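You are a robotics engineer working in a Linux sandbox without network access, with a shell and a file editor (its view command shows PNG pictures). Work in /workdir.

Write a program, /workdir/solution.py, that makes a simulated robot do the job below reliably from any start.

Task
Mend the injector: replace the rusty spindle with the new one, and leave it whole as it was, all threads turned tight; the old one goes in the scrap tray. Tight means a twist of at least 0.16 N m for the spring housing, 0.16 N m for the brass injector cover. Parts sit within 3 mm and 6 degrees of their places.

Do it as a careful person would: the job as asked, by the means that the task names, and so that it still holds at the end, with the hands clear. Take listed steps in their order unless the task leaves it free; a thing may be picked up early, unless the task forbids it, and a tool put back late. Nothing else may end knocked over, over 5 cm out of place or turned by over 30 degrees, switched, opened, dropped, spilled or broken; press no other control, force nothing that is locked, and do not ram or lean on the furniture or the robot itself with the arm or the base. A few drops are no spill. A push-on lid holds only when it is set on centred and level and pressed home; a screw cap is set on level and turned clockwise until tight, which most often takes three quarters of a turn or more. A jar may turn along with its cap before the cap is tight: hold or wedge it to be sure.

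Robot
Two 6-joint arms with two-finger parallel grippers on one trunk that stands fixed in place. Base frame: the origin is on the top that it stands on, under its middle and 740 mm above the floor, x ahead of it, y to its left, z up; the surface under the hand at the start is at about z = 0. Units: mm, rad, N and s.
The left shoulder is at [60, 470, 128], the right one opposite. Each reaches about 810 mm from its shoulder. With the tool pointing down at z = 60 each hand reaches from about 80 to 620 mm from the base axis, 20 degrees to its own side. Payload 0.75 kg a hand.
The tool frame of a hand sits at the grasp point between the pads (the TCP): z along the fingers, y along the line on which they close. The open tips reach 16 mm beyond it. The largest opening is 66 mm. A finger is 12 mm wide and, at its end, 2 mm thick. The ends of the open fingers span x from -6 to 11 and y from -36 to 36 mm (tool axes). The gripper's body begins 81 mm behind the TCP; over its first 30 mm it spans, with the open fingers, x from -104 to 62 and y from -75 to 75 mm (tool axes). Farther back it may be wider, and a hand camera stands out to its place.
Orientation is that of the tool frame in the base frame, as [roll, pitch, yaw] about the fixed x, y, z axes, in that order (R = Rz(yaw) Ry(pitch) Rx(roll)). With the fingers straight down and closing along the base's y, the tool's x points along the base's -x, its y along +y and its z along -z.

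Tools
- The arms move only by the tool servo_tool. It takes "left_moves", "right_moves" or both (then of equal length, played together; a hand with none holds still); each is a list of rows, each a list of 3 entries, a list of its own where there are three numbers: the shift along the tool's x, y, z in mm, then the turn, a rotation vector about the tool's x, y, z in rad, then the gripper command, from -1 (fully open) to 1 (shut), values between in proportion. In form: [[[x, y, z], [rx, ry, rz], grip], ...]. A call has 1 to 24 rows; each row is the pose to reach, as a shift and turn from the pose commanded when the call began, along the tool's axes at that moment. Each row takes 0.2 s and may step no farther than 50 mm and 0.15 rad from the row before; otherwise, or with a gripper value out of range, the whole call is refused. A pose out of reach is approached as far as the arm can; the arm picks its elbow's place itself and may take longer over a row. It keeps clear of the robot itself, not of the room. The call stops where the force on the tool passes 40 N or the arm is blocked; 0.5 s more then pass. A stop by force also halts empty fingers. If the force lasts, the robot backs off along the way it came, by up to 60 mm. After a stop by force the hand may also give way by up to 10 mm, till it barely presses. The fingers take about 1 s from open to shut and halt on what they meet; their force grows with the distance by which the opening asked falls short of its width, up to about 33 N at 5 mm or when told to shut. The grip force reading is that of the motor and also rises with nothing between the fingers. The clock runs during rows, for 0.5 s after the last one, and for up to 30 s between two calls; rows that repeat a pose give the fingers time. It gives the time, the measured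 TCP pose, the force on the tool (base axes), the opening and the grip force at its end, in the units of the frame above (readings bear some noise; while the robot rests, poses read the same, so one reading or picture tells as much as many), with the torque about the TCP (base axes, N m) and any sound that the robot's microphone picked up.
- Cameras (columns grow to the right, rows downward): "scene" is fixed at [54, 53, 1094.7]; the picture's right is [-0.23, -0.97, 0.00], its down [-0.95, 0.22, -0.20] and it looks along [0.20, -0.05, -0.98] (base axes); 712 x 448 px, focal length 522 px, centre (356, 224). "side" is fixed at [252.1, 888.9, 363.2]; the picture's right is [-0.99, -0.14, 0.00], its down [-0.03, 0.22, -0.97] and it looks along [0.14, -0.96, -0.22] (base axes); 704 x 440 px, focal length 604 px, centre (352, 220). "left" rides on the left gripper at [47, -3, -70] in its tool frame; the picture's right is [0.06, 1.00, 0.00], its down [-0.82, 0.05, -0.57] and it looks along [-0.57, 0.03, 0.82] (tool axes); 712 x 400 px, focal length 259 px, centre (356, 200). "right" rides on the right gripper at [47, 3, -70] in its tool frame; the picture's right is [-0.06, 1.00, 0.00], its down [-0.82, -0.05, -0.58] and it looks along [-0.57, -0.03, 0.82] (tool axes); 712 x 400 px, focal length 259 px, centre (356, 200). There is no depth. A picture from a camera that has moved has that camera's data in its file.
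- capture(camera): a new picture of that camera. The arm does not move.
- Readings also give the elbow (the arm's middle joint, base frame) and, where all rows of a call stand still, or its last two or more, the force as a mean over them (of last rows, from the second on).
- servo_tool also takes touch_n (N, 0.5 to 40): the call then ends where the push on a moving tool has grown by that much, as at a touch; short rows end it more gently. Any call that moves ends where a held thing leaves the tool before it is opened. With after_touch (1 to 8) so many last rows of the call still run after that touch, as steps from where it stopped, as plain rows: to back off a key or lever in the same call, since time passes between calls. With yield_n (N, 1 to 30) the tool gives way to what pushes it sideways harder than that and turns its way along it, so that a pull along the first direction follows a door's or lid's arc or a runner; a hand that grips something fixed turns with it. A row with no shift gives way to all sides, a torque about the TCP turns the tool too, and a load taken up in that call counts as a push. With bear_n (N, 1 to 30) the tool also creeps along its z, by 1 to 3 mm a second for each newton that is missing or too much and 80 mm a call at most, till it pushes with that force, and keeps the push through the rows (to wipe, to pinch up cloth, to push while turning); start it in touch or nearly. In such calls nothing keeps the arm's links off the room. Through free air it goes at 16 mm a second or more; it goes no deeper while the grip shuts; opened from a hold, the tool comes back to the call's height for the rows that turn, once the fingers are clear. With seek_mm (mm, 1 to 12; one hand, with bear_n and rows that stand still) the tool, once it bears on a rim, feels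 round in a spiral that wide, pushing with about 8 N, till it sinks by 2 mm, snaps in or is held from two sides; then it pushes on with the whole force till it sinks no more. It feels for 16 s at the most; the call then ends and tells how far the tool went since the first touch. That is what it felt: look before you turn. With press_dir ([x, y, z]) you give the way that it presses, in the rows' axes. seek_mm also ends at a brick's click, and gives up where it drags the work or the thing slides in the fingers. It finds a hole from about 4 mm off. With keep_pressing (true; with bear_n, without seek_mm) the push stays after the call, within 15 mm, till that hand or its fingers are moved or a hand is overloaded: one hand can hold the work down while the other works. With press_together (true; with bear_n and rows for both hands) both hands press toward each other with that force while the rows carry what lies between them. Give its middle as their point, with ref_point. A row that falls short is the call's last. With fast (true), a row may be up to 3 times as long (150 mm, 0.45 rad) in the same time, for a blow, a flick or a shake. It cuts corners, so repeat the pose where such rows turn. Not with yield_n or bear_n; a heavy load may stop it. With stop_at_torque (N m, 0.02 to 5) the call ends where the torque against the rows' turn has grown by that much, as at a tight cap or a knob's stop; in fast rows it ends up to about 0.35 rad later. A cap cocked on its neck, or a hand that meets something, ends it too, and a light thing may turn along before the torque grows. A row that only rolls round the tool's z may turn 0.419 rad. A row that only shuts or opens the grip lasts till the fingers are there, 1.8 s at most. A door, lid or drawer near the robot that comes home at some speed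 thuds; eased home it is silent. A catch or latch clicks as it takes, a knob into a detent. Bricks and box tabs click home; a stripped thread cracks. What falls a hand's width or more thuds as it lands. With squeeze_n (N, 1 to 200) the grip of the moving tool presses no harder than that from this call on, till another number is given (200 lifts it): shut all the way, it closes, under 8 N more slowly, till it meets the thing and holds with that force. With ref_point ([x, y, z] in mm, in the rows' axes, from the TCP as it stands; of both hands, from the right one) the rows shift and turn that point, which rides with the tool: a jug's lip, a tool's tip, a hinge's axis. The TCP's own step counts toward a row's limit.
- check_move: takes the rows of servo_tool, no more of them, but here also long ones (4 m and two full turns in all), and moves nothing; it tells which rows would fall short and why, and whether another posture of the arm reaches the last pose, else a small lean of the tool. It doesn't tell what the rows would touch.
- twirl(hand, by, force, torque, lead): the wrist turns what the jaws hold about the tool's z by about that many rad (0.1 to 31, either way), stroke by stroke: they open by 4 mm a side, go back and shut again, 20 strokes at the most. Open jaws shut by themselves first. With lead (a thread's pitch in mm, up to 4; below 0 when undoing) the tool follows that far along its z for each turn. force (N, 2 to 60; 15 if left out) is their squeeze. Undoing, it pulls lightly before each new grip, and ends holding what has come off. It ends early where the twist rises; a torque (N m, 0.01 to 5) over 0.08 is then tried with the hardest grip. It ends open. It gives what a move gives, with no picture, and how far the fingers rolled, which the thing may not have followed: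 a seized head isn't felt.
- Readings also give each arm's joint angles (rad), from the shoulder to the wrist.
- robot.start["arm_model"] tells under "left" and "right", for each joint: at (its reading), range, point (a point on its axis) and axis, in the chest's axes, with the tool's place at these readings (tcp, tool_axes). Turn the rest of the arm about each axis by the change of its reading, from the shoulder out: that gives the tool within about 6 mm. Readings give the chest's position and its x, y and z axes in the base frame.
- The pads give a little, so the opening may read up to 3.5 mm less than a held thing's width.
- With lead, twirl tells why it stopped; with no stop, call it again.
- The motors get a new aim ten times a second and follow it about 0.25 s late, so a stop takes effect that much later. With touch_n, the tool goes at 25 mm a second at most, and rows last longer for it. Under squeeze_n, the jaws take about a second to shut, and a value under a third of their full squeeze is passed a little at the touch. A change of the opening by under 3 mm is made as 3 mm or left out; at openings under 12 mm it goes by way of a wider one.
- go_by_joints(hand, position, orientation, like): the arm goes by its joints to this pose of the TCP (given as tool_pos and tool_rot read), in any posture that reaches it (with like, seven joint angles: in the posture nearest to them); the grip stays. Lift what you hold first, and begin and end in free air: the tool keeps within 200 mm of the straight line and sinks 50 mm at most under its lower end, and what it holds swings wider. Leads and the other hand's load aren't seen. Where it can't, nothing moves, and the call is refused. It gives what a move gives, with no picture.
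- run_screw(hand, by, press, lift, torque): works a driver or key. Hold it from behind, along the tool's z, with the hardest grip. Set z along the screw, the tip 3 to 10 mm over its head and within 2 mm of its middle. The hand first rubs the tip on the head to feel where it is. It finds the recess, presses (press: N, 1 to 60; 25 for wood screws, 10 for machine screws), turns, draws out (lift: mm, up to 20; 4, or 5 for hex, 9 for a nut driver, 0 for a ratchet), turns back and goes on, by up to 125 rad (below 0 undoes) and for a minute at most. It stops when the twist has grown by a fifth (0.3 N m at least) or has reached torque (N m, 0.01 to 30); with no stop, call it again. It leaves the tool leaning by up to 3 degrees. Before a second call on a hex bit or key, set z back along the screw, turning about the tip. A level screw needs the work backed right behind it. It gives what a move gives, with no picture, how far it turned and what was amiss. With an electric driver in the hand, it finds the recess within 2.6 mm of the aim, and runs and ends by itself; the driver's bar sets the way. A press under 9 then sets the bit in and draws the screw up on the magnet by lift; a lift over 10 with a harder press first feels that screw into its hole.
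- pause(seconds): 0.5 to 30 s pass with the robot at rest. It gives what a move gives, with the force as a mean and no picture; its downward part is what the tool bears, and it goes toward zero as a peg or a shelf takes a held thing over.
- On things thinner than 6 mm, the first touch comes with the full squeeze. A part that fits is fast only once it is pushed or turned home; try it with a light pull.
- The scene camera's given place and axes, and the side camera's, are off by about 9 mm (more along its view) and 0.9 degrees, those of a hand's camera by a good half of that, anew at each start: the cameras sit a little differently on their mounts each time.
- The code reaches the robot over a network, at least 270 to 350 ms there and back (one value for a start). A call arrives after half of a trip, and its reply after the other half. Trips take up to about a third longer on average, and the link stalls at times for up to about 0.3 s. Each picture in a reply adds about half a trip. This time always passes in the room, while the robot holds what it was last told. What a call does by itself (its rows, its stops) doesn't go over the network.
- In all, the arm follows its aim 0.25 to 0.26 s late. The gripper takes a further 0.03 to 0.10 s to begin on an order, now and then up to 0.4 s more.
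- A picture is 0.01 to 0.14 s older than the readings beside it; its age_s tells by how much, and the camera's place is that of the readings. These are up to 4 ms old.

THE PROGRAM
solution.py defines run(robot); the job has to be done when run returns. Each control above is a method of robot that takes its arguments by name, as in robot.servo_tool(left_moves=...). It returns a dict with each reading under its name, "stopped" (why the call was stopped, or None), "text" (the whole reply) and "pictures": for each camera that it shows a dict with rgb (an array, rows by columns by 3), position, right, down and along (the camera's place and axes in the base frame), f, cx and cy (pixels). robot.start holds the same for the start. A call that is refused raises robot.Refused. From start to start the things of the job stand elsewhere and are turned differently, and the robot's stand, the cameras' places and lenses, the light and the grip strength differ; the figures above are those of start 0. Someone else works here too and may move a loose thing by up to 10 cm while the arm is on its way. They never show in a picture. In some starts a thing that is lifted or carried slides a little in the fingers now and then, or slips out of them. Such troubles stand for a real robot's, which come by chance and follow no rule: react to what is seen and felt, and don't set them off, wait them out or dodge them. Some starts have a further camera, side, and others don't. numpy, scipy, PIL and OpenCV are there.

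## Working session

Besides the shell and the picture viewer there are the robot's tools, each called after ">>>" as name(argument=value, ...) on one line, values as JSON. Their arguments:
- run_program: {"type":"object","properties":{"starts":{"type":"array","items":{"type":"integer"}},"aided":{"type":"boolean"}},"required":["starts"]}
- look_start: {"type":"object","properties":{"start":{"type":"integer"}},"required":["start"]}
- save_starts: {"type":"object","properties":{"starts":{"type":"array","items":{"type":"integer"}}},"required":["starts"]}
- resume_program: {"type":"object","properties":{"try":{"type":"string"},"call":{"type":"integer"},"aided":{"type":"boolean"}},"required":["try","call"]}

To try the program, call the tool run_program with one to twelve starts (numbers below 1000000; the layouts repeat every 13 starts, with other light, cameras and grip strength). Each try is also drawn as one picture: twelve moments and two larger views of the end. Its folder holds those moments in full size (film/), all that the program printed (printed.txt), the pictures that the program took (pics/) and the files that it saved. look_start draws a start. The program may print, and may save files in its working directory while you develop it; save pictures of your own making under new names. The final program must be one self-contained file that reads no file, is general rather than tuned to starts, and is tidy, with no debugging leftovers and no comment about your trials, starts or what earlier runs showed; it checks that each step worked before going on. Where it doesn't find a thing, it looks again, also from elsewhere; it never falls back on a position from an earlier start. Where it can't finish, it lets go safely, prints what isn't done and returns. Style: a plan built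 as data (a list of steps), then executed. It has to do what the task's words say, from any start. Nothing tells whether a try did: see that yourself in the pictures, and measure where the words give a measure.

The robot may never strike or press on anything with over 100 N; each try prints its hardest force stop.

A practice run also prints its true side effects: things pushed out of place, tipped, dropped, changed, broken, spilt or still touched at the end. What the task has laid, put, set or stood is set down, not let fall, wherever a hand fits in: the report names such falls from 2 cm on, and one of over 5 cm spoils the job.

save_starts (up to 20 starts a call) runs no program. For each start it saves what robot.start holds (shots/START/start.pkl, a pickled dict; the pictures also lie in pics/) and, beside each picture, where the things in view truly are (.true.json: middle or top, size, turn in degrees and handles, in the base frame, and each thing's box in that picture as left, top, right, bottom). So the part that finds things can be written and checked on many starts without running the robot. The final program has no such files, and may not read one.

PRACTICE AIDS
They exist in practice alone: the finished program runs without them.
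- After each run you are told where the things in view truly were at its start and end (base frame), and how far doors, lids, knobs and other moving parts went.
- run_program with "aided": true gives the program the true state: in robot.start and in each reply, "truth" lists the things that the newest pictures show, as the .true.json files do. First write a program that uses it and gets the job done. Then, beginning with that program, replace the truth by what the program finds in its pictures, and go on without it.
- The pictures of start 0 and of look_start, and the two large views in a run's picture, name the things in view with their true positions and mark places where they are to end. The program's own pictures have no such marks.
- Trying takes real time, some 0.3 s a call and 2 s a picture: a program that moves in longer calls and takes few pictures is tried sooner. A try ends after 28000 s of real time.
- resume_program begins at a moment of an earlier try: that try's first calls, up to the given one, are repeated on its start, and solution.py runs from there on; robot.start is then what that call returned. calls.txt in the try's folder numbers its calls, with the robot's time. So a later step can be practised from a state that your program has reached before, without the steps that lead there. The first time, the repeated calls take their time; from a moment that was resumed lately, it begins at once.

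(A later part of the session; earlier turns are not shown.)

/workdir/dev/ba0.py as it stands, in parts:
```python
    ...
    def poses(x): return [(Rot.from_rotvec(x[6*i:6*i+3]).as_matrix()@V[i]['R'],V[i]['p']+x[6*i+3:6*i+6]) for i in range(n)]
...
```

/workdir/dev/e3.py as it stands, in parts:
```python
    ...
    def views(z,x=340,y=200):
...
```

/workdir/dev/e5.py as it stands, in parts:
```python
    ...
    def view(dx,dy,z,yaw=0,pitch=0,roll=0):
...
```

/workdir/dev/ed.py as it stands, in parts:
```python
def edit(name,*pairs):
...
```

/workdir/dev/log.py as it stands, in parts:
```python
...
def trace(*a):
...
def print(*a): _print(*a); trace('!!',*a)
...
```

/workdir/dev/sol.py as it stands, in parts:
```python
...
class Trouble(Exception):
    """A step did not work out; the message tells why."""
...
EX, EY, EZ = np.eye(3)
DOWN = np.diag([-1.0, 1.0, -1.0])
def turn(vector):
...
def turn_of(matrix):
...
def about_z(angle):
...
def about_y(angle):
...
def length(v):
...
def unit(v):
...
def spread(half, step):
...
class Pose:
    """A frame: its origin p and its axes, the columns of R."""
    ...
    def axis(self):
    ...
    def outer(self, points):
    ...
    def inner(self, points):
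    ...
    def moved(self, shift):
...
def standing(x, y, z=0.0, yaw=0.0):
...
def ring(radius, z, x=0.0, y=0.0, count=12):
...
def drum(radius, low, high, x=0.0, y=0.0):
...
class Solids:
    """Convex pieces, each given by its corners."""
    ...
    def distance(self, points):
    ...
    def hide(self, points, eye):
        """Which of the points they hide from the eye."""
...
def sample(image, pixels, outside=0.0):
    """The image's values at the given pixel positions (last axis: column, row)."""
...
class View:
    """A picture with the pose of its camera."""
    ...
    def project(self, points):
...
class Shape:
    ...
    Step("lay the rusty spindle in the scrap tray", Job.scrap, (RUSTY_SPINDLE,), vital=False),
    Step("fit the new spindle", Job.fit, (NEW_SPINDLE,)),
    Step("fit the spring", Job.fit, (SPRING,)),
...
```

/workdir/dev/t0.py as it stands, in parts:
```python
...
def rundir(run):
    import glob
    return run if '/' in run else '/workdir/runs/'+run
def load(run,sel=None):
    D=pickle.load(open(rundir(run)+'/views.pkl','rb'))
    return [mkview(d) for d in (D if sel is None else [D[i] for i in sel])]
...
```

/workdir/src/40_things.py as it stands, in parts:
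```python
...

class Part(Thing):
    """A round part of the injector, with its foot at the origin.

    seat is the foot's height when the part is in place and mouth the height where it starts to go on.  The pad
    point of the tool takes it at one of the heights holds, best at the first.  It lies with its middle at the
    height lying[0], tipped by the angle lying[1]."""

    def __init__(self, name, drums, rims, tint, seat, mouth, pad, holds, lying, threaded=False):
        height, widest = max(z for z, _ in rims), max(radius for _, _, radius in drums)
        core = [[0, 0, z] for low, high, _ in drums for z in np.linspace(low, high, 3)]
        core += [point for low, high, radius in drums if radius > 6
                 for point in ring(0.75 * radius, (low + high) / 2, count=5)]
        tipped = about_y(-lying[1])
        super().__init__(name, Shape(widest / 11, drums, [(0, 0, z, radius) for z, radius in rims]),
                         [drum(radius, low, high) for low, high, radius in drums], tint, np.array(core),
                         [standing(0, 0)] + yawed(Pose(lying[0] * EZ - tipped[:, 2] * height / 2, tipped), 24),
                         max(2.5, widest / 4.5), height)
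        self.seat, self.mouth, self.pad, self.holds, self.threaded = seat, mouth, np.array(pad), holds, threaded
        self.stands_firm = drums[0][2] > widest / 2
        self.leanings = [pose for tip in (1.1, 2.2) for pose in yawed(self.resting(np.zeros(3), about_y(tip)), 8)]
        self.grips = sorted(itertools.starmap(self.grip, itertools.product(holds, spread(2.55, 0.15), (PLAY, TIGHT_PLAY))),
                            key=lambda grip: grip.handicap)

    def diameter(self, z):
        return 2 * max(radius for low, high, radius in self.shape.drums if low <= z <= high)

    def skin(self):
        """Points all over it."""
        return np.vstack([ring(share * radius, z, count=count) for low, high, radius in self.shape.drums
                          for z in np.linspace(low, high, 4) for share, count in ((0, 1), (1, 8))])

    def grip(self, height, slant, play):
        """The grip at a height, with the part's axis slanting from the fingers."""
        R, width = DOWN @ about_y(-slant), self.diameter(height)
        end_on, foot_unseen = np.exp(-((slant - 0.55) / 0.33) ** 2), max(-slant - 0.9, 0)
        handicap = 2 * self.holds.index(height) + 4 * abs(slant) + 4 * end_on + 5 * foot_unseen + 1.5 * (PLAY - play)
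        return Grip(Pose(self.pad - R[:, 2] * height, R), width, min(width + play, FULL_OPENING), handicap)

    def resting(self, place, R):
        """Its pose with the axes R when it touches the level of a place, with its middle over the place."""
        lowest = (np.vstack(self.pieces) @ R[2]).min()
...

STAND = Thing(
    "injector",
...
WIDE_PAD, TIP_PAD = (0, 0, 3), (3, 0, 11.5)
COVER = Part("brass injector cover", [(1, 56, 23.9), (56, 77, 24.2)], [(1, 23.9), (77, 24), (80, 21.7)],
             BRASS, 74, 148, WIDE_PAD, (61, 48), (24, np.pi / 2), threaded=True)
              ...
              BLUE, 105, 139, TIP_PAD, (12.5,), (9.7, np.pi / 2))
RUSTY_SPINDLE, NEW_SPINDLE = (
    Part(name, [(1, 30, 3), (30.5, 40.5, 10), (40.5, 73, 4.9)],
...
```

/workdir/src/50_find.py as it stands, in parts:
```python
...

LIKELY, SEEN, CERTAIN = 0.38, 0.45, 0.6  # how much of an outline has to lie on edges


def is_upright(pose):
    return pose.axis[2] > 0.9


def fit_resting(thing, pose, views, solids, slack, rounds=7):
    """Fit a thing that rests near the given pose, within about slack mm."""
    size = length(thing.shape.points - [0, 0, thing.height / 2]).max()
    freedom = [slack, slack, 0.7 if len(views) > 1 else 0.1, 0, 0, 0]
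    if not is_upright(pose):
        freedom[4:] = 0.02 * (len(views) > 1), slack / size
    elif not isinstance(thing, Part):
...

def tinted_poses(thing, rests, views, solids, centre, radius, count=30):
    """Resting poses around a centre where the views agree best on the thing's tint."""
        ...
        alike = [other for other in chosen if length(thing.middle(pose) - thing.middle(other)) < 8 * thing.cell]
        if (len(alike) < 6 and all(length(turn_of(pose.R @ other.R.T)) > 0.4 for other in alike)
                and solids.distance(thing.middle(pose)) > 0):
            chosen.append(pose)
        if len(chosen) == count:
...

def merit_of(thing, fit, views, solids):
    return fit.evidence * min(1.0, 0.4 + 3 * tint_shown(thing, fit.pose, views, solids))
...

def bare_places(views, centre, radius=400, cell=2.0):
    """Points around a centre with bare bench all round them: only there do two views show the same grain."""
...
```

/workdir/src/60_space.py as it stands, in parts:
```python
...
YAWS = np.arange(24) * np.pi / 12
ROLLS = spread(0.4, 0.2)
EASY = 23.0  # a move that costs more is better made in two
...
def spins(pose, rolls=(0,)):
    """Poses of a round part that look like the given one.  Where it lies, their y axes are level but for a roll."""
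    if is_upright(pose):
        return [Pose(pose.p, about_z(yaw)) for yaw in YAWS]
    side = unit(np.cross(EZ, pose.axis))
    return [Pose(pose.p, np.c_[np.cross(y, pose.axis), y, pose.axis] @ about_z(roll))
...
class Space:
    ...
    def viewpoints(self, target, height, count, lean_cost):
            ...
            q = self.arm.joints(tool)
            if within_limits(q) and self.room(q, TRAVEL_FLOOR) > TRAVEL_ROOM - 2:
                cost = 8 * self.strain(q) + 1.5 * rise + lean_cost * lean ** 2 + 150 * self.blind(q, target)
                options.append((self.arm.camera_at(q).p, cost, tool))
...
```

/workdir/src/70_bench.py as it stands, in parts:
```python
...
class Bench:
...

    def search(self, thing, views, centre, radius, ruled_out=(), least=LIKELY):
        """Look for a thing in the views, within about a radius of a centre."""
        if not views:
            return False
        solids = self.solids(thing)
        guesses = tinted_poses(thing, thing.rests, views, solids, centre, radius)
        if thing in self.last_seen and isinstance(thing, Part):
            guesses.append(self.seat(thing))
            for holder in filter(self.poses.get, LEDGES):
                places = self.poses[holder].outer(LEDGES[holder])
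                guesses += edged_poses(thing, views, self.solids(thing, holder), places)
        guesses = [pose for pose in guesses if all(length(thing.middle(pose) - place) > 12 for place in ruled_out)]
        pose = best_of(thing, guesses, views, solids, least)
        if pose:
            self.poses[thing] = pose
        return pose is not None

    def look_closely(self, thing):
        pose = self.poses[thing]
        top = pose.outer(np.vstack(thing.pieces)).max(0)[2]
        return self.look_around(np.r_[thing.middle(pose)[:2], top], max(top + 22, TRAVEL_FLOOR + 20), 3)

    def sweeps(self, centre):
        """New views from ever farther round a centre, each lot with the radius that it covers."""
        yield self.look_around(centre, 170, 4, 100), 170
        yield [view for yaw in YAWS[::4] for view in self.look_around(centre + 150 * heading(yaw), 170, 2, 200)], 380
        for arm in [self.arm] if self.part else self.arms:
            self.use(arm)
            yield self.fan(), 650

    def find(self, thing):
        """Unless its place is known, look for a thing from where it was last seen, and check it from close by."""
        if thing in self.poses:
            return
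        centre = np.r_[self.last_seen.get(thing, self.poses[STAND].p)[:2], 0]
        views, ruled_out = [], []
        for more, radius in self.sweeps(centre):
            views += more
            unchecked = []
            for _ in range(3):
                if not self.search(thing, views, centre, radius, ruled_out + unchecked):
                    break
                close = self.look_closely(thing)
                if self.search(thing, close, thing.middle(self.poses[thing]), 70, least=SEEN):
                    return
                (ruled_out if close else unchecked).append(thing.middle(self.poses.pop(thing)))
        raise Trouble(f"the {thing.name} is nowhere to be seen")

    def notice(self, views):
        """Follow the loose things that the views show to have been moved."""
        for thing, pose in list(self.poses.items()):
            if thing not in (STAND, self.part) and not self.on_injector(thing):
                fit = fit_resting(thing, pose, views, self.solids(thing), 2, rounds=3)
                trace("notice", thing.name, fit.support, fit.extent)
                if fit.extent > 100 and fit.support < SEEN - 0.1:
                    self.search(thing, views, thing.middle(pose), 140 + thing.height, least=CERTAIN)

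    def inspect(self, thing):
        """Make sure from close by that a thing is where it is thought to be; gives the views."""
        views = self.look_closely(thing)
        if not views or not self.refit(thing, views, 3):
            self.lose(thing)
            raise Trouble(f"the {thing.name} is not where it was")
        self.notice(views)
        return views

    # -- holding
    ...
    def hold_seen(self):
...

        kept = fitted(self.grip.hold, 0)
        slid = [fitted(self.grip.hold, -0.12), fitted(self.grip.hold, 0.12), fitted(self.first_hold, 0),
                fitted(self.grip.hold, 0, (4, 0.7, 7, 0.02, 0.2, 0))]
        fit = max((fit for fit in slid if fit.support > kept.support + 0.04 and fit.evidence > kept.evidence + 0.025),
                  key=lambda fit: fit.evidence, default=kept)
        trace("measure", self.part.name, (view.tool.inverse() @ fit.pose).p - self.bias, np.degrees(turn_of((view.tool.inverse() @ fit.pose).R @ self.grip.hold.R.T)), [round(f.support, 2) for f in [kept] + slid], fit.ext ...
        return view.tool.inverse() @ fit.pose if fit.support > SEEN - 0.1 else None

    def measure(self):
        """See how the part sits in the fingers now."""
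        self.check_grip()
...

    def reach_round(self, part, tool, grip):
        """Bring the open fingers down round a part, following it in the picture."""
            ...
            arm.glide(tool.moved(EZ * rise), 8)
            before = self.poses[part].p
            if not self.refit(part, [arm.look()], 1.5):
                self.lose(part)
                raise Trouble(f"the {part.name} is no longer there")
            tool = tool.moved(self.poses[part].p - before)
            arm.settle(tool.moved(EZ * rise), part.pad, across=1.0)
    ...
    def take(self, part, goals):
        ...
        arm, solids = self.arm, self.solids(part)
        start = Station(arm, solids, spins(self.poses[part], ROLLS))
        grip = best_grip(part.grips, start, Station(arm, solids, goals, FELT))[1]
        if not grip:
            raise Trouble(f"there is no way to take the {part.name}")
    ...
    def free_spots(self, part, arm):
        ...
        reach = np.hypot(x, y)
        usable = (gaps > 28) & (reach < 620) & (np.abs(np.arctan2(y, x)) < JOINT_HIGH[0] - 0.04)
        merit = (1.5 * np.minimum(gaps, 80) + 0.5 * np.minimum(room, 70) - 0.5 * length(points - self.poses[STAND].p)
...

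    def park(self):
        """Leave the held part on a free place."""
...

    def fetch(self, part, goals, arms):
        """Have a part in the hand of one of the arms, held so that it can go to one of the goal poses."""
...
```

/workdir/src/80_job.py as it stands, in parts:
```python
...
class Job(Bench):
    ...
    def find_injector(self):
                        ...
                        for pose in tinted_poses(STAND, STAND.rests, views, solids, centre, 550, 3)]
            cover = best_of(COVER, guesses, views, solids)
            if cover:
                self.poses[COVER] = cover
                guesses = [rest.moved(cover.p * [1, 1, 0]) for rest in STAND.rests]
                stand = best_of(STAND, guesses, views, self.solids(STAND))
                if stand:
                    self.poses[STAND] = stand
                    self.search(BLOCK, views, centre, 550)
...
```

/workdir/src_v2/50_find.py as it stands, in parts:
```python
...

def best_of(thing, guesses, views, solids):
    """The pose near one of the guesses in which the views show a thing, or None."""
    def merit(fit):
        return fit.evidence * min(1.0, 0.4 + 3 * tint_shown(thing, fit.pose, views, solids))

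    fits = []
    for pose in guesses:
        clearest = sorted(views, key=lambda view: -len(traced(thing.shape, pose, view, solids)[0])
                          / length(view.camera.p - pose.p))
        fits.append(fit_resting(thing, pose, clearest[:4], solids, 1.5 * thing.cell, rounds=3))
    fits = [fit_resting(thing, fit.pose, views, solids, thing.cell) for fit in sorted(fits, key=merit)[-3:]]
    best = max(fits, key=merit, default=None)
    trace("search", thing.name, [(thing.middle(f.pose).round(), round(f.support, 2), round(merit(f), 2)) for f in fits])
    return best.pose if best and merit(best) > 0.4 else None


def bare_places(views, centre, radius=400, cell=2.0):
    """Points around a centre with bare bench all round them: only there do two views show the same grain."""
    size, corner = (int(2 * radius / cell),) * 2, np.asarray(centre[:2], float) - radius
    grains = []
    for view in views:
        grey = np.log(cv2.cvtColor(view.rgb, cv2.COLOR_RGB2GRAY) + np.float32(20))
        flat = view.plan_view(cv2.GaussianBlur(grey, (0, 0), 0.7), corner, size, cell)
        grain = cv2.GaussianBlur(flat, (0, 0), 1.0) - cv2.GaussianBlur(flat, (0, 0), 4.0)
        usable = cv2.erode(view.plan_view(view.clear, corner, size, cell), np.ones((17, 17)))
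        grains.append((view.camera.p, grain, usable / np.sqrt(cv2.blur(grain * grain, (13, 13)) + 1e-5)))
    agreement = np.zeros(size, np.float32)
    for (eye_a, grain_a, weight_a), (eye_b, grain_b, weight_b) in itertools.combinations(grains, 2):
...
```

View /workdir/m0.png

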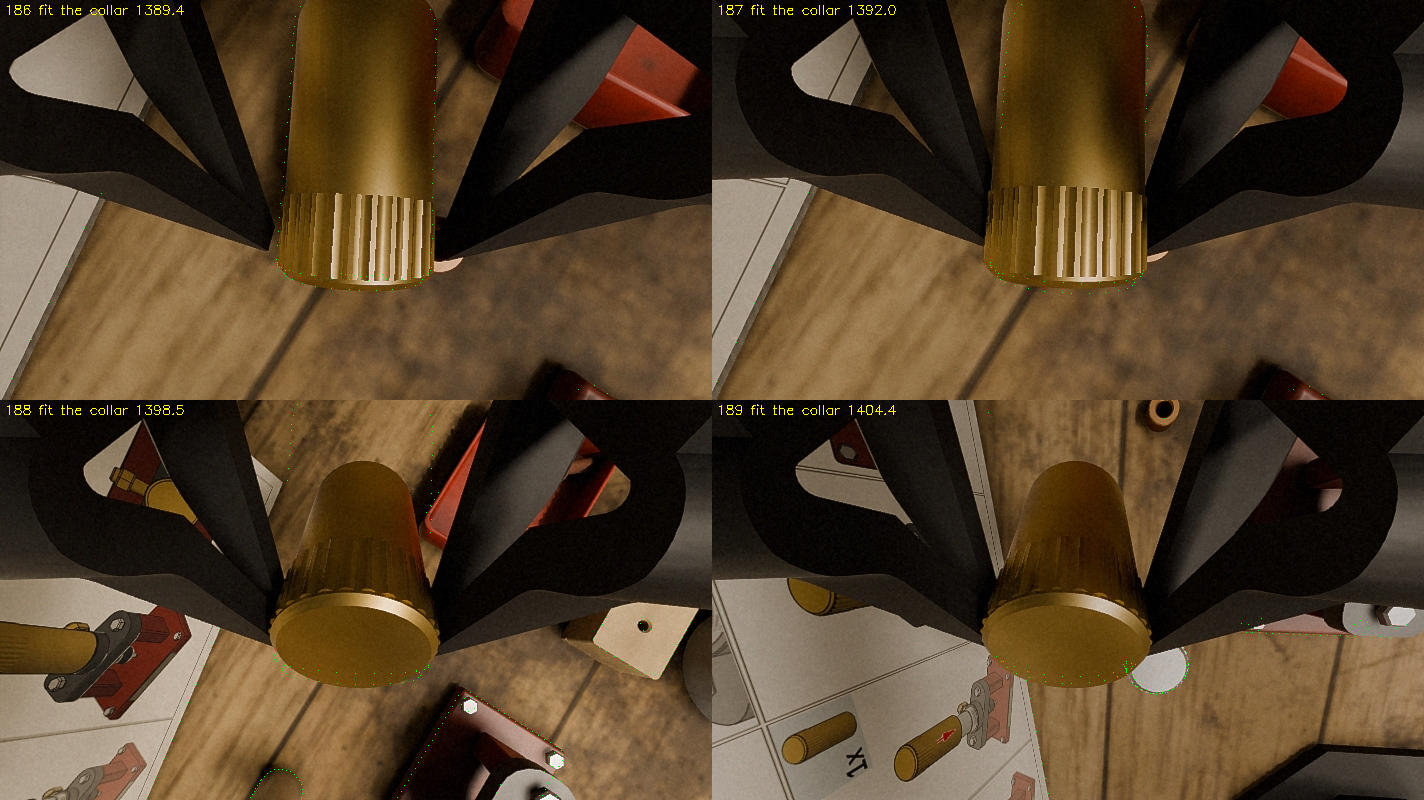

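```bash
cd /workdir; cp -r src src_v3; cd dev; cat > e_tmp.py <<'E'
from ed import edit
edit('40_things.py',
('class Part(Thing):','STAND = Thing('),
'''class Part(Thing):
    """A round part of the injector, with its foot at the origin.

    seat is the foot's height when the part is in place and mouth the height where it starts to go on.  The pad
    point of the tool takes it at one of the heights holds, best at the first.  It lies with its middle at the
    height lying[0], tipped by the angle lying[1].  A threaded part is knurled between the heights knurl."""

    def __init__(self, name, drums, rims, tint, seat, mouth, pad, holds, lying, knurl=()):
        height, widest = max(z for z, _ in rims), max(radius for _, _, radius in drums)
        core = [[0, 0, z] for low, high, _ in drums for z in np.linspace(low, high, 3)]
        core += [point for low, high, radius in drums if radius > 6
                 for point in ring(0.75 * radius, (low + high) / 2, count=5)]
        tipped = about_y(-lying[1])
        super().__init__(name, Shape(widest / 11, drums, [(0, 0, z, radius) for z, radius in rims]),
                         [drum(radius, low, high) for low, high, radius in drums], tint, np.array(core),
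                         [standing(0, 0)] + yawed(Pose(lying[0] * EZ - tipped[:, 2] * height / 2, tipped), 24),
                         max(2.5, widest / 4.5), height)
        self.seat, self.mouth, self.pad, self.holds = seat, mouth, np.array(pad), holds
        self.threaded, self.plain_ring, self.stands_firm = bool(knurl), len(drums) == 1, drums[0][2] > widest / 2
        self.knurl = Shape(2, drums, edges=list(zip(*[ring(widest, z, count=40) for z in knurl])))
        self.leanings = [pose for tip in (1.1, 2.2) for pose in yawed(self.resting(np.zeros(3), about_y(tip)), 8)]
        ways = itertools.product(spread(2.55, 0.15), (PLAY, TIGHT_PLAY), holds + (None,) * self.plain_ring)
        self.grips = sorted(itertools.starmap(self.grip, ways), key=lambda grip: grip.handicap)

    def diameter(self, z):
        return 2 * max(radius for low, high, radius in self.shape.drums if low <= z <= high)

    def skin(self):
        """Points all over it."""
        return np.vstack([ring(share * radius, z, count=count) for low, high, radius in self.shape.drums
                          for z in np.linspace(low, high, 4) for share, count in ((0, 1), (1, 8))])

    def grip(self, slant, play, height):
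        """The grip at a height, with the part's axis slanting from the fingers; without a height, by its ends."""
        R, handicap = DOWN @ about_y(-slant), 1.5 * (PLAY - play)
        if height is None:
            R, height, width = R @ about_y(np.pi / 2) @ turn(EX * np.pi / 2), self.height / 2, self.height
            handicap += 12 + abs(slant)
        else:
            width, lever = self.diameter(height), self.threaded * abs((height - self.height / 2) * np.sin(slant))
            end_on, foot_unseen = np.exp(-((slant - 0.55) / 0.33) ** 2), max(-slant - 0.9, 0)
            handicap += 2 * self.holds.index(height) + 4 * abs(slant) + 4 * end_on + 5 * foot_unseen + 0.5 * lever
        return Grip(Pose(self.pad - R[:, 2] * height, R), width, min(width + play, FULL_OPENING), handicap)

    def flipped(self, pose):
        return pose @ Pose(self.height * EZ, DOWN)

    def resting(self, place, R):
        """Its pose with the axes R when it touches the level of a place, with its middle over the place."""
        lowest = (np.vstack(self.pieces) @ R[2]).min()
        return Pose(np.r_[place[:2] - R[:2, 2] * self.height / 2, place[2] - lowest], R)


''',
('COVER = Part(','RUSTY_SPINDLE, NEW'),
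'''COVER = Part("brass injector cover", [(1, 56, 23.9), (56, 77, 24.2)], [(1, 21), (1, 23.9), (77, 24), (80, 21.7)],
             BRASS, 74, 148, WIDE_PAD, (61, 46), (24, np.pi / 2), knurl=(59, 75))
HOUSING = Part("spring housing", [(1.5, 61, 18.1), (61, 64, 15.6)], [(1.5, 15), (1.5, 18), (61, 18.2), (64, 15.6)],
               PALE, 84, 141, WIDE_PAD, (47, 36), (18, np.pi / 2), knurl=(49, 60))
COLLAR = Part("bronze spring collar", [(0.8, 9.4, 10.6)], [(1, 5.4), (0.8, 10.5), (10, 10.6), (9.2, 5.4)],
              BRONZE, 130, 139, TIP_PAD, (7.5, 5.5), (10.6, np.pi / 2))
SPRING = Part("blue pressure spring", [(1.6, 22.8, 9.7)], [(1.8, 6.1), (1.6, 9.6), (23.4, 9.7), (22.6, 6.1)],
              BLUE, 105, 139, TIP_PAD, (12.5,), (9.7, np.pi / 2))
''')
edit('50_find.py',
'''def is_upright(pose):
    return pose.axis[2] > 0.9
''','''def is_upright(pose):
    return pose.axis[2] > 0.9


def is_lying(pose):
    return abs(pose.axis[2]) <= 0.9
''',
'    if not is_upright(pose):\n        freedom[4:]','    if is_lying(pose):\n        freedom[4:]',
'''        if (len(alike) < 6 and all(length(turn_of(pose.R @ other.R.T)) > 0.4 for other in alike)
                and solids.distance(thing.middle(pose)) > 0):
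''','''        if (len(alike) < 6 and all(length(turn_of(pose.R @ other.R.T)) > 0.4 for other in alike)
                and is_possible(thing, pose, solids)):
''',
'def tinted_poses(','''def is_possible(thing, pose, solids):
    """A part cannot be inside another thing, unless it is up on the injector."""
    middle = thing.middle(pose)
    return not isinstance(thing, Part) or middle[2] > 60 or solids.distance(middle) > 0


def tinted_poses(''',
('def merit_of(','def bare_places'),
'''def best_of(thing, guesses, views, solids):
    """How well the views show a thing near one of the guesses, and its pose there."""
    def merit(fit):
        tinted = min(1.0, 0.4 + 3 * tint_shown(thing, fit.pose, views, solids))
        return fit.evidence * tinted * is_possible(thing, fit.pose, solids)

    fits = []
    for pose in guesses:
        clearest = sorted(views, key=lambda view: -len(traced(thing.shape, pose, view, solids)[0])
                          / length(view.camera.p - pose.p))
        fits.append(fit_resting(thing, pose, clearest[:4], solids, 1.5 * thing.cell, rounds=3))
    fits = [fit_resting(thing, fit.pose, views, solids, thing.cell) for fit in sorted(fits, key=merit)[-3:]]
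    trace("search", thing.name, [(thing.middle(f.pose).round().tolist(), round(f.support, 2), round(float(merit(f)), 2)) for f in fits])
    return max(((merit(fit), fit.pose) for fit in fits), key=lambda item: item[0], default=(0.0, None))


def right_way_round(part, pose, views, solids):
    """The pose of a threaded part, or that pose flipped if the views show the knurl at the other end."""
    def knurl_shown(way):
        strengths = [view.edge_strength(*traced(part.knurl, way, view, solids)[1:], 0.8) for view in views]
        return np.mean(np.concatenate([[0]] + strengths))

    trace("knurl", part.name, knurl_shown(pose), knurl_shown(part.flipped(pose)))
    return max(pose, part.flipped(pose), key=knurl_shown)


''')
edit('60_space.py',
'''    if is_upright(pose):
        return [Pose(pose.p, about_z(yaw)) for yaw in YAWS]
''','''    if not is_lying(pose):
        return [Pose(pose.p, about_z(yaw) if is_upright(pose) else about_z(yaw) @ DOWN) for yaw in YAWS]
''')
E
python3 e_tmp.py; ./build.sh log.py; cat > t22.py <<'E'
from t0 import *
import glob,os
def ks(part,way,views,solids):
    s=[view.edge_strength(*traced(part.knurl, way, view, solids)[1:], 0.8) for view in views]
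    return np.mean(np.concatenate([[0]]+s))
for r in sys.argv[1:]:
    D=pickle.load(open('/workdir/runs/'+r+'/views.pkl','rb'))
    for th in (COVER,HOUSING):
        n=th.name; out=[]; i=0
        while i<len(D)-3:
            ds=D[i:i+3]
            if all(n in d['truth'] and n in d['poses'] and not d['held'] and d['w']>60 and length(d['tool'][0][:2]-th.middle(Pose(*d['poses'][n]))[:2])<110 and d['tool'][0][2]<d['truth'][n]['centre'][2]+110 for d in ds) and ds[0]['tag'].split()[0] not in('find','survey'):
                V=[mkview(d) for d in ds]; j=jobat(V[2]); S=j.solids(th)
                f=fit_resting(th,j.poses[th],V,S,3)
                if f.support>0.45: out.append('%d t%d:%.2f/%.2f(%.2f)'%(i,ds[0]['truth'][n]['tilt'],ks(th,f.pose,V,S),ks(th,th.flipped(f.pose),V,S),f.support))
                i+=3
            i+=1
        print(r[-7:],n[:6],' '.join(out[:7]))
E
python3 t22.py 024_start34 024_start35 024_start36 024_start38 024_start40 024_start41 023_start28 023_start30 022_start17 022_start20
```

```text
start34 brass  24 t0:0.48/0.43(0.78) 34 t90:0.61/0.48(0.67) 129 t90:0.64/0.47(0.76) 133 t90:0.61/0.47(0.66) 140 t90:0.56/0.39(0.64)
start34 spring 37 t0:0.38/0.36(0.74) 118 t0:0.25/0.22(0.69) 129 t0:0.22/0.25(0.73) 133 t0:0.27/0.31(0.74) 140 t0:0.31/0.32(0.72) 147 t0:0.26/0.22(0.71) 158 t0:0.24/0.25(0.70)
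start35 brass  24 t0:0.46/0.42(0.80) 147 t0:0.42/0.39(0.78) 158 t90:0.64/0.51(0.70) 162 t90:0.63/0.50(0.71) 171 t0:0.44/0.41(0.80) 175 t0:0.46/0.43(0.81)
start35 spring 32 t0:0.40/0.36(0.74) 113 t0:0.30/0.23(0.71) 126 t0:0.34/0.26(0.69) 136 t0:0.35/0.32(0.71) 144 t0:0.39/0.36(0.74)
start36 brass  21 t0:0.48/0.43(0.76) 25 t0:0.46/0.44(0.80) 34 t90:0.57/0.47(0.70) 169 t90:0.50/0.47(0.74) 180 t90:0.59/0.42(0.60) 184 t90:0.55/0.46(0.73)
start36 spring 37 t0:0.38/0.35(0.75) 56 t0:0.29/0.27(0.69) 71 t0:0.24/0.24(0.72) 169 t0:0.31/0.23(0.69)
start38 brass  32 t0:0.45/0.44(0.74) 54 t90:0.49/0.58(0.57) 105 t90:0.41/0.55(0.53) 167 t90:0.43/0.59(0.47) 172 t90:0.49/0.60(0.59) 237 t90:0.49/0.57(0.60) 241 t90:0.49/0.57(0.58)
start38 spring 57 t0:0.30/0.29(0.66) 371 t0:0.25/0.22(0.62) 375 t0:0.26/0.22(0.63)
start40 brass  21 t0:0.46/0.37(0.62) 25 t0:0.46/0.41(0.75) 113 t0:0.38/0.34(0.64) 126 t0:0.47/0.42(0.69)
start40 spring 32 t0:0.34/0.32(0.67) 56 t0:0.34/0.32(0.71) 113 t0:0.27/0.21(0.66) 139 t0:0.34/0.30(0.71) 150 t180:0.20/0.31(0.63)
start41 brass  21 t0:0.45/0.35(0.60) 25 t0:0.45/0.45(0.79) 38 t90:0.15/0.12(0.51) 55 t90:0.42/0.62(0.61) 86 t90:0.58/0.41(0.70) 117 t90:0.45/0.41(0.72) 141 t90:0.56/0.42(0.68)
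start41 spring 58 t0:0.37/0.36(0.74) 128 t0:0.36/0.30(0.77) 172 t0:0.47/0.36(0.73)
start28 brass  21 t0:0.46/0.37(0.62) 25 t0:0.48/0.45(0.77) 99 t0:0.43/0.40(0.75) 133 t0:0.35/0.29(0.68) 143 t0:0.46/0.43(0.75) 147 t0:0.48/0.42(0.73)
start28 spring 32 t0:0.37/0.32(0.70) 86 t0:0.21/0.18(0.63) 112 t0:0.36/0.33(0.73) 122 t0:0.35/0.29(0.69) 130 t0:0.35/0.32(0.72)
start30 brass  21 t0:0.41/0.30(0.65) 25 t0:0.42/0.42(0.78) 133 t0:0.38/0.33(0.68) 143 t0:0.44/0.42(0.77) 147 t0:0.42/0.41(0.76)
start30 spring 32 t0:0.33/0.31(0.70) 112 t0:0.30/0.27(0.67) 122 t0:0.34/0.31(0.70) 130 t0:0.34/0.31(0.69)
start17 brass  21 t0:0.43/0.33(0.66) 25 t0:0.38/0.40(0.75) 133 t0:0.36/0.32(0.70) 143 t0:0.40/0.39(0.77) 147 t0:0.41/0.41(0.77)
start17 spring 32 t0:0.33/0.32(0.73) 86 t0:0.26/0.23(0.67) 112 t0:0.30/0.29(0.66) 122 t0:0.34/0.32(0.71) 130 t0:0.35/0.32(0.72)
start20 brass  21 t0:0.52/0.48(0.70) 25 t0:0.40/0.39(0.75) 133 t0:0.37/0.33(0.72) 143 t0:0.41/0.41(0.76) 147 t0:0.36/0.38(0.76)
start20 spring 32 t0:0.37/0.32(0.71) 112 t0:0.33/0.29(0.71) 122 t0:0.37/0.34(0.68) 130 t0:0.35/0.32(0.70)
```

```bash
cd /workdir/dev; cat > e_tmp.py <<'E'
from ed import edit
edit('40_things.py',
'''        self.knurl = Shape(2, drums, edges=list(zip(*[ring(widest, z, count=40) for z in knurl])))
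''','''        self.knurl = np.array([ring(widest, z, count=180) for z in np.linspace(*knurl, 6)]) if knurl else None
''')
edit('50_find.py',
('def right_way_round(','def bare_places'),
'''def knurl_shown(part, pose, views, solids):
    """How ribbed the views show the band of a threaded part that should be knurled."""
    band, ribs = pose.outer(part.knurl), [0.0]
    normals = unit(part.knurl[0] * [1, 1, 0]) @ pose.R.T
    for view in views:
        pixels = view.project(band)
        shades = np.log(sample(view.rgb, pixels).mean((0, 2)) + 25)
        seen = (sample(view.clear, pixels) * ~solids.hide(band, view.camera.p)).all(0)
        seen &= (normals * unit(view.camera.p - band[0])).sum(1) > 0.2
        bends = np.abs(2 * shades - np.roll(shades, 2) - np.roll(shades, -2))
        ribs += list(bends[np.roll(seen, 5) & np.roll(seen, -5)])
    return np.median(ribs)


''')
E
python3 e_tmp.py; ./build.sh log.py; sed -i 's/^    s=\[view.edge.*$/    return knurl_shown(part,way,views,solids)/; s/^    return np.mean(np.conc.*$//; s/%.2f\/%.2f(%.2f)/%.3f\/%.3f(%.1f)/' t22.py; python3 t22.py 024_start34 024_start35 024_start36 024_start38 024_start40 024_start41 023_start28 023_start30 022_start17 022_start20
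```

```text
start34 brass  24 t0:0.000/0.000(0.8) 34 t90:0.318/0.024(0.7) 129 t90:0.079/0.021(0.8) 133 t90:0.374/0.024(0.7) 140 t90:0.346/0.022(0.6)
start34 spring 37 t0:0.187/0.000(0.7) 118 t0:0.091/0.015(0.7) 129 t0:0.086/0.022(0.7) 133 t0:0.050/0.014(0.7) 140 t0:0.076/0.015(0.7) 147 t0:0.126/0.017(0.7) 158 t0:0.088/0.015(0.7)
start35 brass  24 t0:0.000/0.000(0.8) 147 t0:0.000/0.000(0.8) 158 t90:0.434/0.026(0.7) 162 t90:0.471/0.028(0.7) 171 t0:0.000/0.000(0.8) 175 t0:0.000/0.000(0.8)
start35 spring 32 t0:0.195/0.000(0.7) 113 t0:0.155/0.014(0.7) 126 t0:0.021/0.000(0.7) 136 t0:0.152/0.000(0.7) 144 t0:0.182/0.000(0.7)
start36 brass  21 t0:0.138/0.011(0.8) 25 t0:0.105/0.000(0.8) 34 t90:0.243/0.022(0.7) 169 t90:0.150/0.012(0.7) 180 t90:0.435/0.019(0.6) 184 t90:0.164/0.020(0.7)
start36 spring 37 t0:0.259/0.000(0.7) 56 t0:0.131/0.068(0.7) 71 t0:0.071/0.019(0.7) 169 t0:0.085/0.010(0.7)
start38 brass  32 t0:0.000/0.000(0.7) 54 t90:0.025/0.357(0.6) 105 t90:0.016/0.347(0.5) 167 t90:0.016/0.450(0.5) 172 t90:0.022/0.323(0.6) 237 t90:0.021/0.336(0.6) 241 t90:0.027/0.320(0.6)
start38 spring 57 t0:0.163/0.000(0.7) 371 t0:0.036/0.011(0.6) 375 t0:0.090/0.020(0.6)
start40 brass  21 t0:0.195/0.011(0.6) 25 t0:0.143/0.000(0.8) 113 t0:0.072/0.009(0.6) 126 t0:0.070/0.013(0.7)
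start40 spring 32 t0:0.145/0.034(0.7) 56 t0:0.129/0.017(0.7) 113 t0:0.083/0.011(0.7) 139 t0:0.088/0.000(0.7) 150 t180:0.009/0.158(0.6)
start41 brass  21 t0:0.222/0.020(0.6) 25 t0:0.000/0.000(0.8) 38 t90:0.017/0.023(0.5) 55 t90:0.021/0.553(0.6) 86 t90:0.350/0.020(0.7) 117 t90:0.131/0.014(0.7) 141 t90:0.339/0.017(0.7)
start41 spring 58 t0:0.254/0.000(0.7) 128 t0:0.084/0.015(0.8) 172 t0:0.014/0.018(0.7)
start28 brass  21 t0:0.180/0.009(0.6) 25 t0:0.000/0.000(0.8) 99 t0:0.086/0.008(0.7) 133 t0:0.000/0.000(0.7) 143 t0:0.000/0.000(0.7) 147 t0:0.000/0.000(0.7)
start28 spring 32 t0:0.000/0.000(0.7) 86 t0:0.076/0.019(0.6) 112 t0:0.000/0.000(0.7) 122 t0:0.000/0.000(0.7) 130 t0:0.000/0.000(0.7)
start30 brass  21 t0:0.173/0.014(0.7) 25 t0:0.164/0.000(0.8) 133 t0:0.063/0.000(0.7) 143 t0:0.152/0.000(0.8) 147 t0:0.129/0.000(0.8)
start30 spring 32 t0:0.155/0.019(0.7) 112 t0:0.141/0.015(0.7) 122 t0:0.169/0.021(0.7) 130 t0:0.166/0.024(0.7)
start17 brass  21 t0:0.199/0.016(0.7) 25 t0:0.089/0.000(0.7) 133 t0:0.000/0.000(0.7) 143 t0:0.000/0.000(0.8) 147 t0:0.078/0.000(0.8)
start17 spring 32 t0:0.177/0.000(0.7) 86 t0:0.065/0.013(0.7) 112 t0:0.117/0.000(0.7) 122 t0:0.171/0.000(0.7) 130 t0:0.186/0.000(0.7)
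start20 brass  21 t0:0.140/0.013(0.7) 25 t0:0.086/0.000(0.8) 133 t0:0.000/0.000(0.7) 143 t0:0.000/0.000(0.8) 147 t0:0.080/0.000(0.8)
start20 spring 32 t0:0.232/0.000(0.7) 112 t0:0.096/0.000(0.7) 122 t0:0.154/0.000(0.7) 130 t0:0.200/0.000(0.7)
```

```bash
cd /workdir/dev; cat > e_tmp.py <<'E'
from ed import edit
edit('50_find.py',
'LIKELY, SEEN, CERTAIN = 0.38, 0.45, 0.6','LIKELY, SEEN, SURE, CERTAIN = 0.38, 0.45, 0.53, 0.6')
edit('60_space.py',
'ROLLS = spread(0.4, 0.2)','ROLLS = spread(0.6, 0.2)\nREACH = 620.0',
'''            if within_limits(q) and self.room(q, TRAVEL_FLOOR) > TRAVEL_ROOM - 2:
''','''            near = length(tool.p - self.arm.shoulder) < REACH
            if near and within_limits(q) and self.room(q, TRAVEL_FLOOR) > TRAVEL_ROOM - 2:
''')
edit('70_bench.py',
('    def search(','    def sweeps('),
'''    def search(self, thing, views, centre, radius, ruled_out=(), least=LIKELY):
        """Look for a thing within about a radius of a centre; tells how well the views show it, or 0."""
        if not views:
            return 0.0
        solids = self.solids(thing)
        guesses = tinted_poses(thing, thing.rests, views, solids, centre, radius)
        if thing in self.poses:
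            guesses.append(self.poses[thing])
        if thing in self.last_seen and isinstance(thing, Part):
            guesses.append(self.seat(thing))
            for holder in filter(self.poses.get, LEDGES):
                places = self.poses[holder].outer(LEDGES[holder])
                guesses += edged_poses(thing, views, self.solids(thing, holder), places)
        guesses = [pose for pose in guesses if all(length(thing.middle(pose) - place) > 15 for place in ruled_out)]
        merit, pose = best_of(thing, guesses, views, solids)
        if merit < least:
            return 0.0
        if isinstance(thing, Part) and thing.threaded:
            here, there = (knurl_shown(thing, way, views, solids) for way in (pose, thing.flipped(pose)))
            trace("knurl", here, there)
            pose = thing.flipped(pose) if there > max(0.05, 2 * here) else pose
        self.poses[thing] = pose
        return merit

    def look_closely(self, thing, count=3, lean_cost=500):
        pose = self.poses[thing]
        top = pose.outer(np.vstack(thing.pieces)).max(0)[2]
        return self.look_around(np.r_[thing.middle(pose)[:2], top], max(top + 22, TRAVEL_FLOOR + 20), count, lean_cost)

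''',
('    def find(','    def inspect('),
'''    def find(self, thing):
        """Unless its place is known, look for a thing from where it was last seen, and check it from close by."""
        if thing in self.poses:
            return
        centre = np.r_[self.last_seen.get(thing, self.poses[STAND].p)[:2], 0]
        views, ruled_out, most, best = [], [], SEEN, None
        for more, radius in self.sweeps(centre):
            self.notice(more)
            views += more
            unchecked = []
            for _ in range(3):
                if not self.search(thing, views, centre, radius, ruled_out + unchecked):
                    break
                place = thing.middle(self.poses[thing])
                close = self.look_closely(thing, 4, 150)
                merit = self.search(thing, close, place, 70)
                if merit > SURE:
                    return
                pose = self.poses.pop(thing)
                if merit > most:
                    most, best = merit, pose
                (ruled_out if close else unchecked).append(place)
        if not best:
            raise Trouble(f"the {thing.name} is nowhere to be seen")
        self.poses[thing] = best

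    def notice(self, views):
        """Follow the loose things that the views show to have been moved."""
        for thing, pose in list(self.poses.items()):
            if views and thing not in (STAND, self.part) and not self.on_injector(thing):
                fit = fit_resting(thing, pose, views, self.solids(thing), 2, rounds=3)
                trace("notice", thing.name, fit.support, fit.extent)
                if fit.extent > 100 and fit.support < SEEN - 0.1:
                    self.search(thing, views, thing.middle(pose), 140 + thing.height, least=CERTAIN)

''',
('        kept = fitted(','        trace("measure"'),
'''        kept = fitted(self.grip.hold, 0)
        slid = [fitted(self.grip.hold, -0.12), fitted(self.grip.hold, 0.12), fitted(self.first_hold, 0),
                fitted(self.grip.hold, 0, (4, 0.7, 7, 0.02, 0.2, 0))]
        fit = max((fit for fit in slid if fit.support > kept.support + 0.04 and fit.evidence > kept.evidence + 0.025),
                  key=lambda fit: fit.evidence, default=kept)
        if fit.evidence < LIKELY:
            swung = [fitted(self.grip.hold, pivot, (3, 0.7, 3, 0.02, 0.08, 0)) for pivot in spread(1.8, 0.2)]
            trace("swung", fit.evidence, [round(f.evidence, 2) for f in swung])
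            fit = max((fit for fit in swung if fit.evidence > SURE), key=lambda fit: fit.evidence, default=fit)
''',
'''    def reach_round(self, part, tool, grip):''','''    def picking(self, part, arm, solids):
        """The station where a loose part rests."""
        pose = self.poses[part]
        alike = [pose] + [part.flipped(pose)] * (part.plain_ring and is_lying(pose))
        return Station(arm, solids, [spin for way in alike for spin in spins(way, ROLLS)])

    def reach_round(self, part, tool, grip):''',
'''            before = self.poses[part].p
''','''            pad = self.poses[part].inner(tool.outer(part.pad))
''',
'tool = tool.moved(self.poses[part].p - before)','tool = tool.moved(self.poses[part].outer(pad) - tool.outer(part.pad))',
'''        start = Station(arm, solids, spins(self.poses[part], ROLLS))
        grip = best_grip(part.grips, start, Station(arm, solids, goals, FELT))[1]
''','''        start = self.picking(part, arm, solids)
        grip = best_grip(part.grips, start, Station(arm, solids, goals, FELT))[1]
''',
'(reach < 620)','(reach < REACH)',
('    def park(self):','    def fetch('),
'''    def park(self, goals=None):
        """Leave the held part in one of the goal poses, or else on a free place, and see where it stays."""
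        part = self.part
        self.set_down(goals or self.parking(part, self.grip))
        if not self.refit(part, [self.arm.look()], 3):
            self.inspect(part)

    def shift(self, part, onward):
        """Leave a loose part on another place, if either arm can do so; onward gives the later cost of a place."""
        solids = self.solids(part)
        for arm in self.arms:
            start = self.picking(part, arm, solids)
            grips = sorted(part.grips, key=lambda grip: grip.handicap + start.cost(grip))[:20]

            def both_moves(poses):
                cost = best_grip(grips, start, Station(arm, solids, poses, FELT))[0]
                return cost + EASY * is_toppled(part, poses[0]) + onward(poses) if cost < np.inf else cost

            rests = part.rests[:part.stands_firm] + part.rests[1::2]
            places = self.resting_places(part, rests, self.arms[0], both_moves, 20)
            if places:
                trace("relay", part.name, arm.side, places[0][0].p, places[0][0].axis, both_moves(places[0]))
                self.use(arm)
                self.take(part, places[0])
                self.park(places[0])
                return True
        return False

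    def bring_near(self, part, goals, receiver, gone=()):
        """See to it that an arm can take a part to one of the goal poses, once the things named as gone are so.

        Where that is hard, the part is first set down elsewhere, and a part that hems it in is moved before that."""
        if self.part:
            self.park()
        self.find(part)
        solids, pose = self.solids(part, *gone), self.poses[part]
        end = Station(receiver, solids, goals, FELT)
        direct = best_grip(part.grips, end, self.picking(part, receiver, solids))[0] + EASY * is_toppled(part, pose)

        def onward(poses):
            limit = min(direct - 5 - EASY * is_toppled(part, poses[0]), 1.2 * EASY)
            return best_grip(part.grips, end, Station(receiver, solids, poses), limit)[0]

        if direct < EASY or self.shift(part, onward) or direct < np.inf:
            return
        gaps = {other: length(other.middle(place) - part.middle(pose)) for other, place in self.poses.items()
                if isinstance(other, Part) and other not in (part, RUSTY_SPINDLE) and not self.on_injector(other)}
        if any(gaps[other] < 120 and self.shift(other, lambda poses: 0) for other in sorted(gaps, key=gaps.get)):
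            raise Trouble(f"the {part.name} was hemmed in")
        self.lose(part)
        raise Trouble(f"the {part.name} is out of reach")

''')
edit('50_find.py','def fit_resting(','''def is_toppled(part, pose):
    return part.stands_firm and not is_upright(pose)


def fit_resting(''')
edit('80_job.py',
'''            cover = best_of(COVER, guesses, views, solids)
            if cover:
''','''            merit, cover = best_of(COVER, guesses, views, solids)
            if merit > LIKELY:
''',
'''                stand = best_of(STAND, guesses, views, self.solids(STAND))
                if stand:
''','''                merit, stand = best_of(STAND, guesses, views, self.solids(STAND))
                if merit > LIKELY:
''')
E
python3 e_tmp.py; ./build.sh log.py; cat t17.py t15.py
```

```text
from t0 import *
run,tag,name=sys.argv[1:4]; P=THINGS[name]
V=load(run); v=[x for x in V if P in x.poses][-1] if tag=='last' else [x for x in V if x.tag.startswith(tag)][0]
j=jobat(v); S=[x for x in V if x.tag.startswith('survey')]; j.bare=bare_places(S,j.poses[STAND].p); j.arms[0].errors=S[0].d['errors']
if len(sys.argv)>4:
    t=V[-1].truth[name]; off=j.poses[STAND].p*[1,1,0]-np.array(V[10].truth['brass injector cover']['centre'])*[1,1,0]
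    j.poses[P]=eval(sys.argv[4])
print({t.name:p.p.round() for t,p in j.poses.items()})
j.part=None
def use(arm): j.arm=arm
def take(part,goals): j.cur=part
def sd(goals): j.poses[j.cur]=goals[0]
j.use,j.take,j.set_down=use,take,sd; j.find=lambda t:None
for k in range(3):
    t=time.time(); keep=j.poses[P]
    try: j.bring_near(P,spins(j.seat(P)),j.arms[0]); print('ok',time.time()-t); break
    except Trouble as e: print(e,time.time()-t); j.poses.setdefault(P,keep)
so=j.solids(P); c,g=best_grip(P.grips,Station(j.arms[0],so,spins(j.poses[P],ROLLS)),Station(j.arms[0],so,spins(j.seat(P)),FELT)); print(c,g)
from t0 import *
sol.trace=lambda *a:None
import glob
rows=[]
for run in sys.argv[1:]:
    D=pickle.load(open(rundir(run)+'/views.pkl','rb'))
    for i,d in enumerate(D):
        if not d['held'] or d['w']>60: continue
        part=THINGS[d['held'][0]]
        if part.name not in d['truth']: continue
        v=mkview(d); j=jobat(v)
        guess,pad=v.tool@j.grip.hold, v.tool@Pose(part.pad,np.eye(3))
        so=j.solids(part)
        near,far=(fit_outline(part.shape,guess,[v],so,pad,f) for f in ([2,.7,2,.02,.06,0],[4,.7,7,.02,.2,0]))
        piv=[fit_outline(part.shape,pad@Pose(np.zeros(3),about_y(a))@pad.inverse()@guess,[v],so,pad,[2,.7,2,.02,.06,0]) for a in (-.12,.12)]
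        old=far if far.evidence>near.evidence+.04 else near
        b=max([far]+piv,key=lambda f:f.evidence); new=b if b.evidence>near.evidence+.025 else near
        tl=lambda f: np.degrees(np.arccos(f.pose.axis[2]))
        t=d['truth'][part.name]['tilt']
        rows.append((abs(tl(old)-t),abs(tl(new)-t)))
        if max(rows[-1])>3.5: print(run,i,part.name,'true',t,'old %.1f new %.1f'%(tl(old),tl(new)),[ '%.1f:%.2f'%(tl(f),f.evidence) for f in [near,far]+piv])
rows=np.array(rows); print(len(rows),rows.mean(0),np.percentile(rows,95,axis=0))
```

```bash
cd /workdir/dev; cat > t23.py <<'E'
from t0 import *
sol.trace=lambda *a:None
cv2.setNumThreads(1)
rng=np.random.default_rng(int(sys.argv[1])); res={}
for run in sys.argv[2:]:
    D=pickle.load(open(rundir(run)+'/views.pkl','rb'))
    S=[mkview(d) for d in D if d['tag'].startswith('survey')]
    d=[d for d in D if d['tag'].startswith('fit the new')][0]; v=mkview(d)
    j=jobat(v); j.bare=bare_places(S,j.poses[STAND].p); j.arms[0].errors=S[0].d['errors']; base=dict(j.poses); del S,D
    View.gradients.cache_clear()
    order=[NEW_SPINDLE,SPRING,COLLAR,HOUSING,COVER]
    for P in order:
      for trial in range(3):
        j.poses=dict(base); j.arm=j.arms[0]
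        for o in order[:order.index(P)]: j.poses[o]=j.seat(o,o.seat)
        so=j.solids(P); skin=P.skin()
        # roll from a free place till it touches
        while True:
            c=j.poses[STAND].p*[1,1,0]+np.r_[rng.normal(0,90,2),0]+[60,0,0]; rest=P.rests[1+rng.integers(24)]
            if so.distance(rest.outer(skin)+c).min()<3: continue
            way=unit(np.cross(EZ,rest.axis))*rng.choice([-1,1])
            k=next((k for k in range(150) if so.distance(rest.outer(skin)+c+k*way).min()<0.5),None)
            if k is not None: break
        pose=rest.moved(c+k*way)
        # swing round to lie along the obstacle
        for _ in range(40):
            m=P.middle(pose); opts=[]
            for a in (-0.04,0.04):
                q=Pose(m,about_z(a))@Pose(-m,np.eye(3))@pose; w=unit(np.cross(EZ,q.axis)); w*=np.sign(w@way)
                kk=next((kk for kk in np.arange(-2,4,0.25) if so.distance(q.outer(skin)+kk*w).min()<0.5),4)
                opts.append((kk,q.moved(kk*w)))
            kk,q=max(opts,key=lambda o:o[0])
            if kk<=0.2 or kk>=4: break
            pose=q
        j.poses[P]=pose
        near=min((t for t in j.poses if t is not P),key=lambda t:Solids([j.poses[t].outer(c) for c in t.pieces]).distance(pose.outer(skin)).min())
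        j.part=None; moves=[]
        def use(arm): j.arm=arm
        def take(part,goals): j.cur=part
        def sd(goals): j.poses[j.cur]=goals[0]; moves.append(j.cur.name[:6]+j.arm.side[0]+('U' if is_upright(goals[0]) else 'L'))
        j.use,j.take,j.park=use,take,sd; j.find=lambda t:None
        ok=False; t=time.time()
        for k in range(3):
            try: j.bring_near(P,spins(j.seat(P)),j.arms[0]); ok=True; break
            except Trouble as e:
                if 'reach' in str(e): break
        print(run[-7:],P.name[:12].ljust(12),near.name[:12].ljust(12),P.middle(pose)[:2].round(),'ok ' if ok else 'BAD',moves,'%.0fs'%(time.time()-t),flush=True)
E
(OPENBLAS_NUM_THREADS=1 python3 t23.py 1 023_start26 023_start28 > /tmp/a.txt 2>&1 &  OPENBLAS_NUM_THREADS=1 python3 t23.py 2 023_start27 023_start30 > /tmp/b.txt 2>&1; wait); cat /tmp/a.txt /tmp/b.txt
```

```text
start26 new spindle  injector     [293. 281.] ok  [] 5s
start26 new spindle  injector     [401. 212.] ok  ['new splL'] 22s
start26 new spindle  brass inject [502. 230.] ok  [] 6s
Traceback (most recent call last):
  File "/workdir/dev/t23.py", line 44, in <module>
    try: j.bring_near(P,spins(j.seat(P)),j.arms[0]); ok=True; break
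         ~~~~~~~~~~~~^^^^^^^^^^^^^^^^^^^^^^^^^^^^^^
  File "/workdir/dev/sol.py", line 1529, in bring_near
    direct = best_grip(part.grips, end, self.picking(part, receiver, solids))[0] + EASY * is_toppled(part, pose)
                                        ~~~~~~~~~~~~^^^^^^^^^^^^^^^^^^^^^^^^
  File "/workdir/dev/sol.py", line 1354, in picking
    alike = [pose] + [part.flipped(pose)] * (part.plain_ring and is_lying(pose))
                     ~~~~~~~~~~~~~~~~~~~~~^~~~~~~~~~~~~~~~~~~~~~~~~~~~~~~~~~~~~~
TypeError: can't multiply sequence by non-int of type 'numpy.bool'
start27 new spindle  leaflet      [360. 184.] ok  ['new splL'] 16s
start27 new spindle  leaflet      [368. 151.] ok  ['new splL'] 16s
start27 new spindle  injector     [292. 203.] ok  ['new splL'] 13s
Traceback (most recent call last):
  File "/workdir/dev/t23.py", line 44, in <module>
    try: j.bring_near(P,spins(j.seat(P)),j.arms[0]); ok=True; break
         ~~~~~~~~~~~~^^^^^^^^^^^^^^^^^^^^^^^^^^^^^^
  File "/workdir/dev/sol.py", line 1529, in bring_near
    direct = best_grip(part.grips, end, self.picking(part, receiver, solids))[0] + EASY * is_toppled(part, pose)
                                        ~~~~~~~~~~~~^^^^^^^^^^^^^^^^^^^^^^^^
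  File "/workdir/dev/sol.py", line 1354, in picking
    alike = [pose] + [part.flipped(pose)] * (part.plain_ring and is_lying(pose))
                     ~~~~~~~~~~~~~~~~~~~~~^~~~~~~~~~~~~~~~~~~~~~~~~~~~~~~~~~~~~~
TypeError: can't multiply sequence by non-int of type 'numpy.bool'
```

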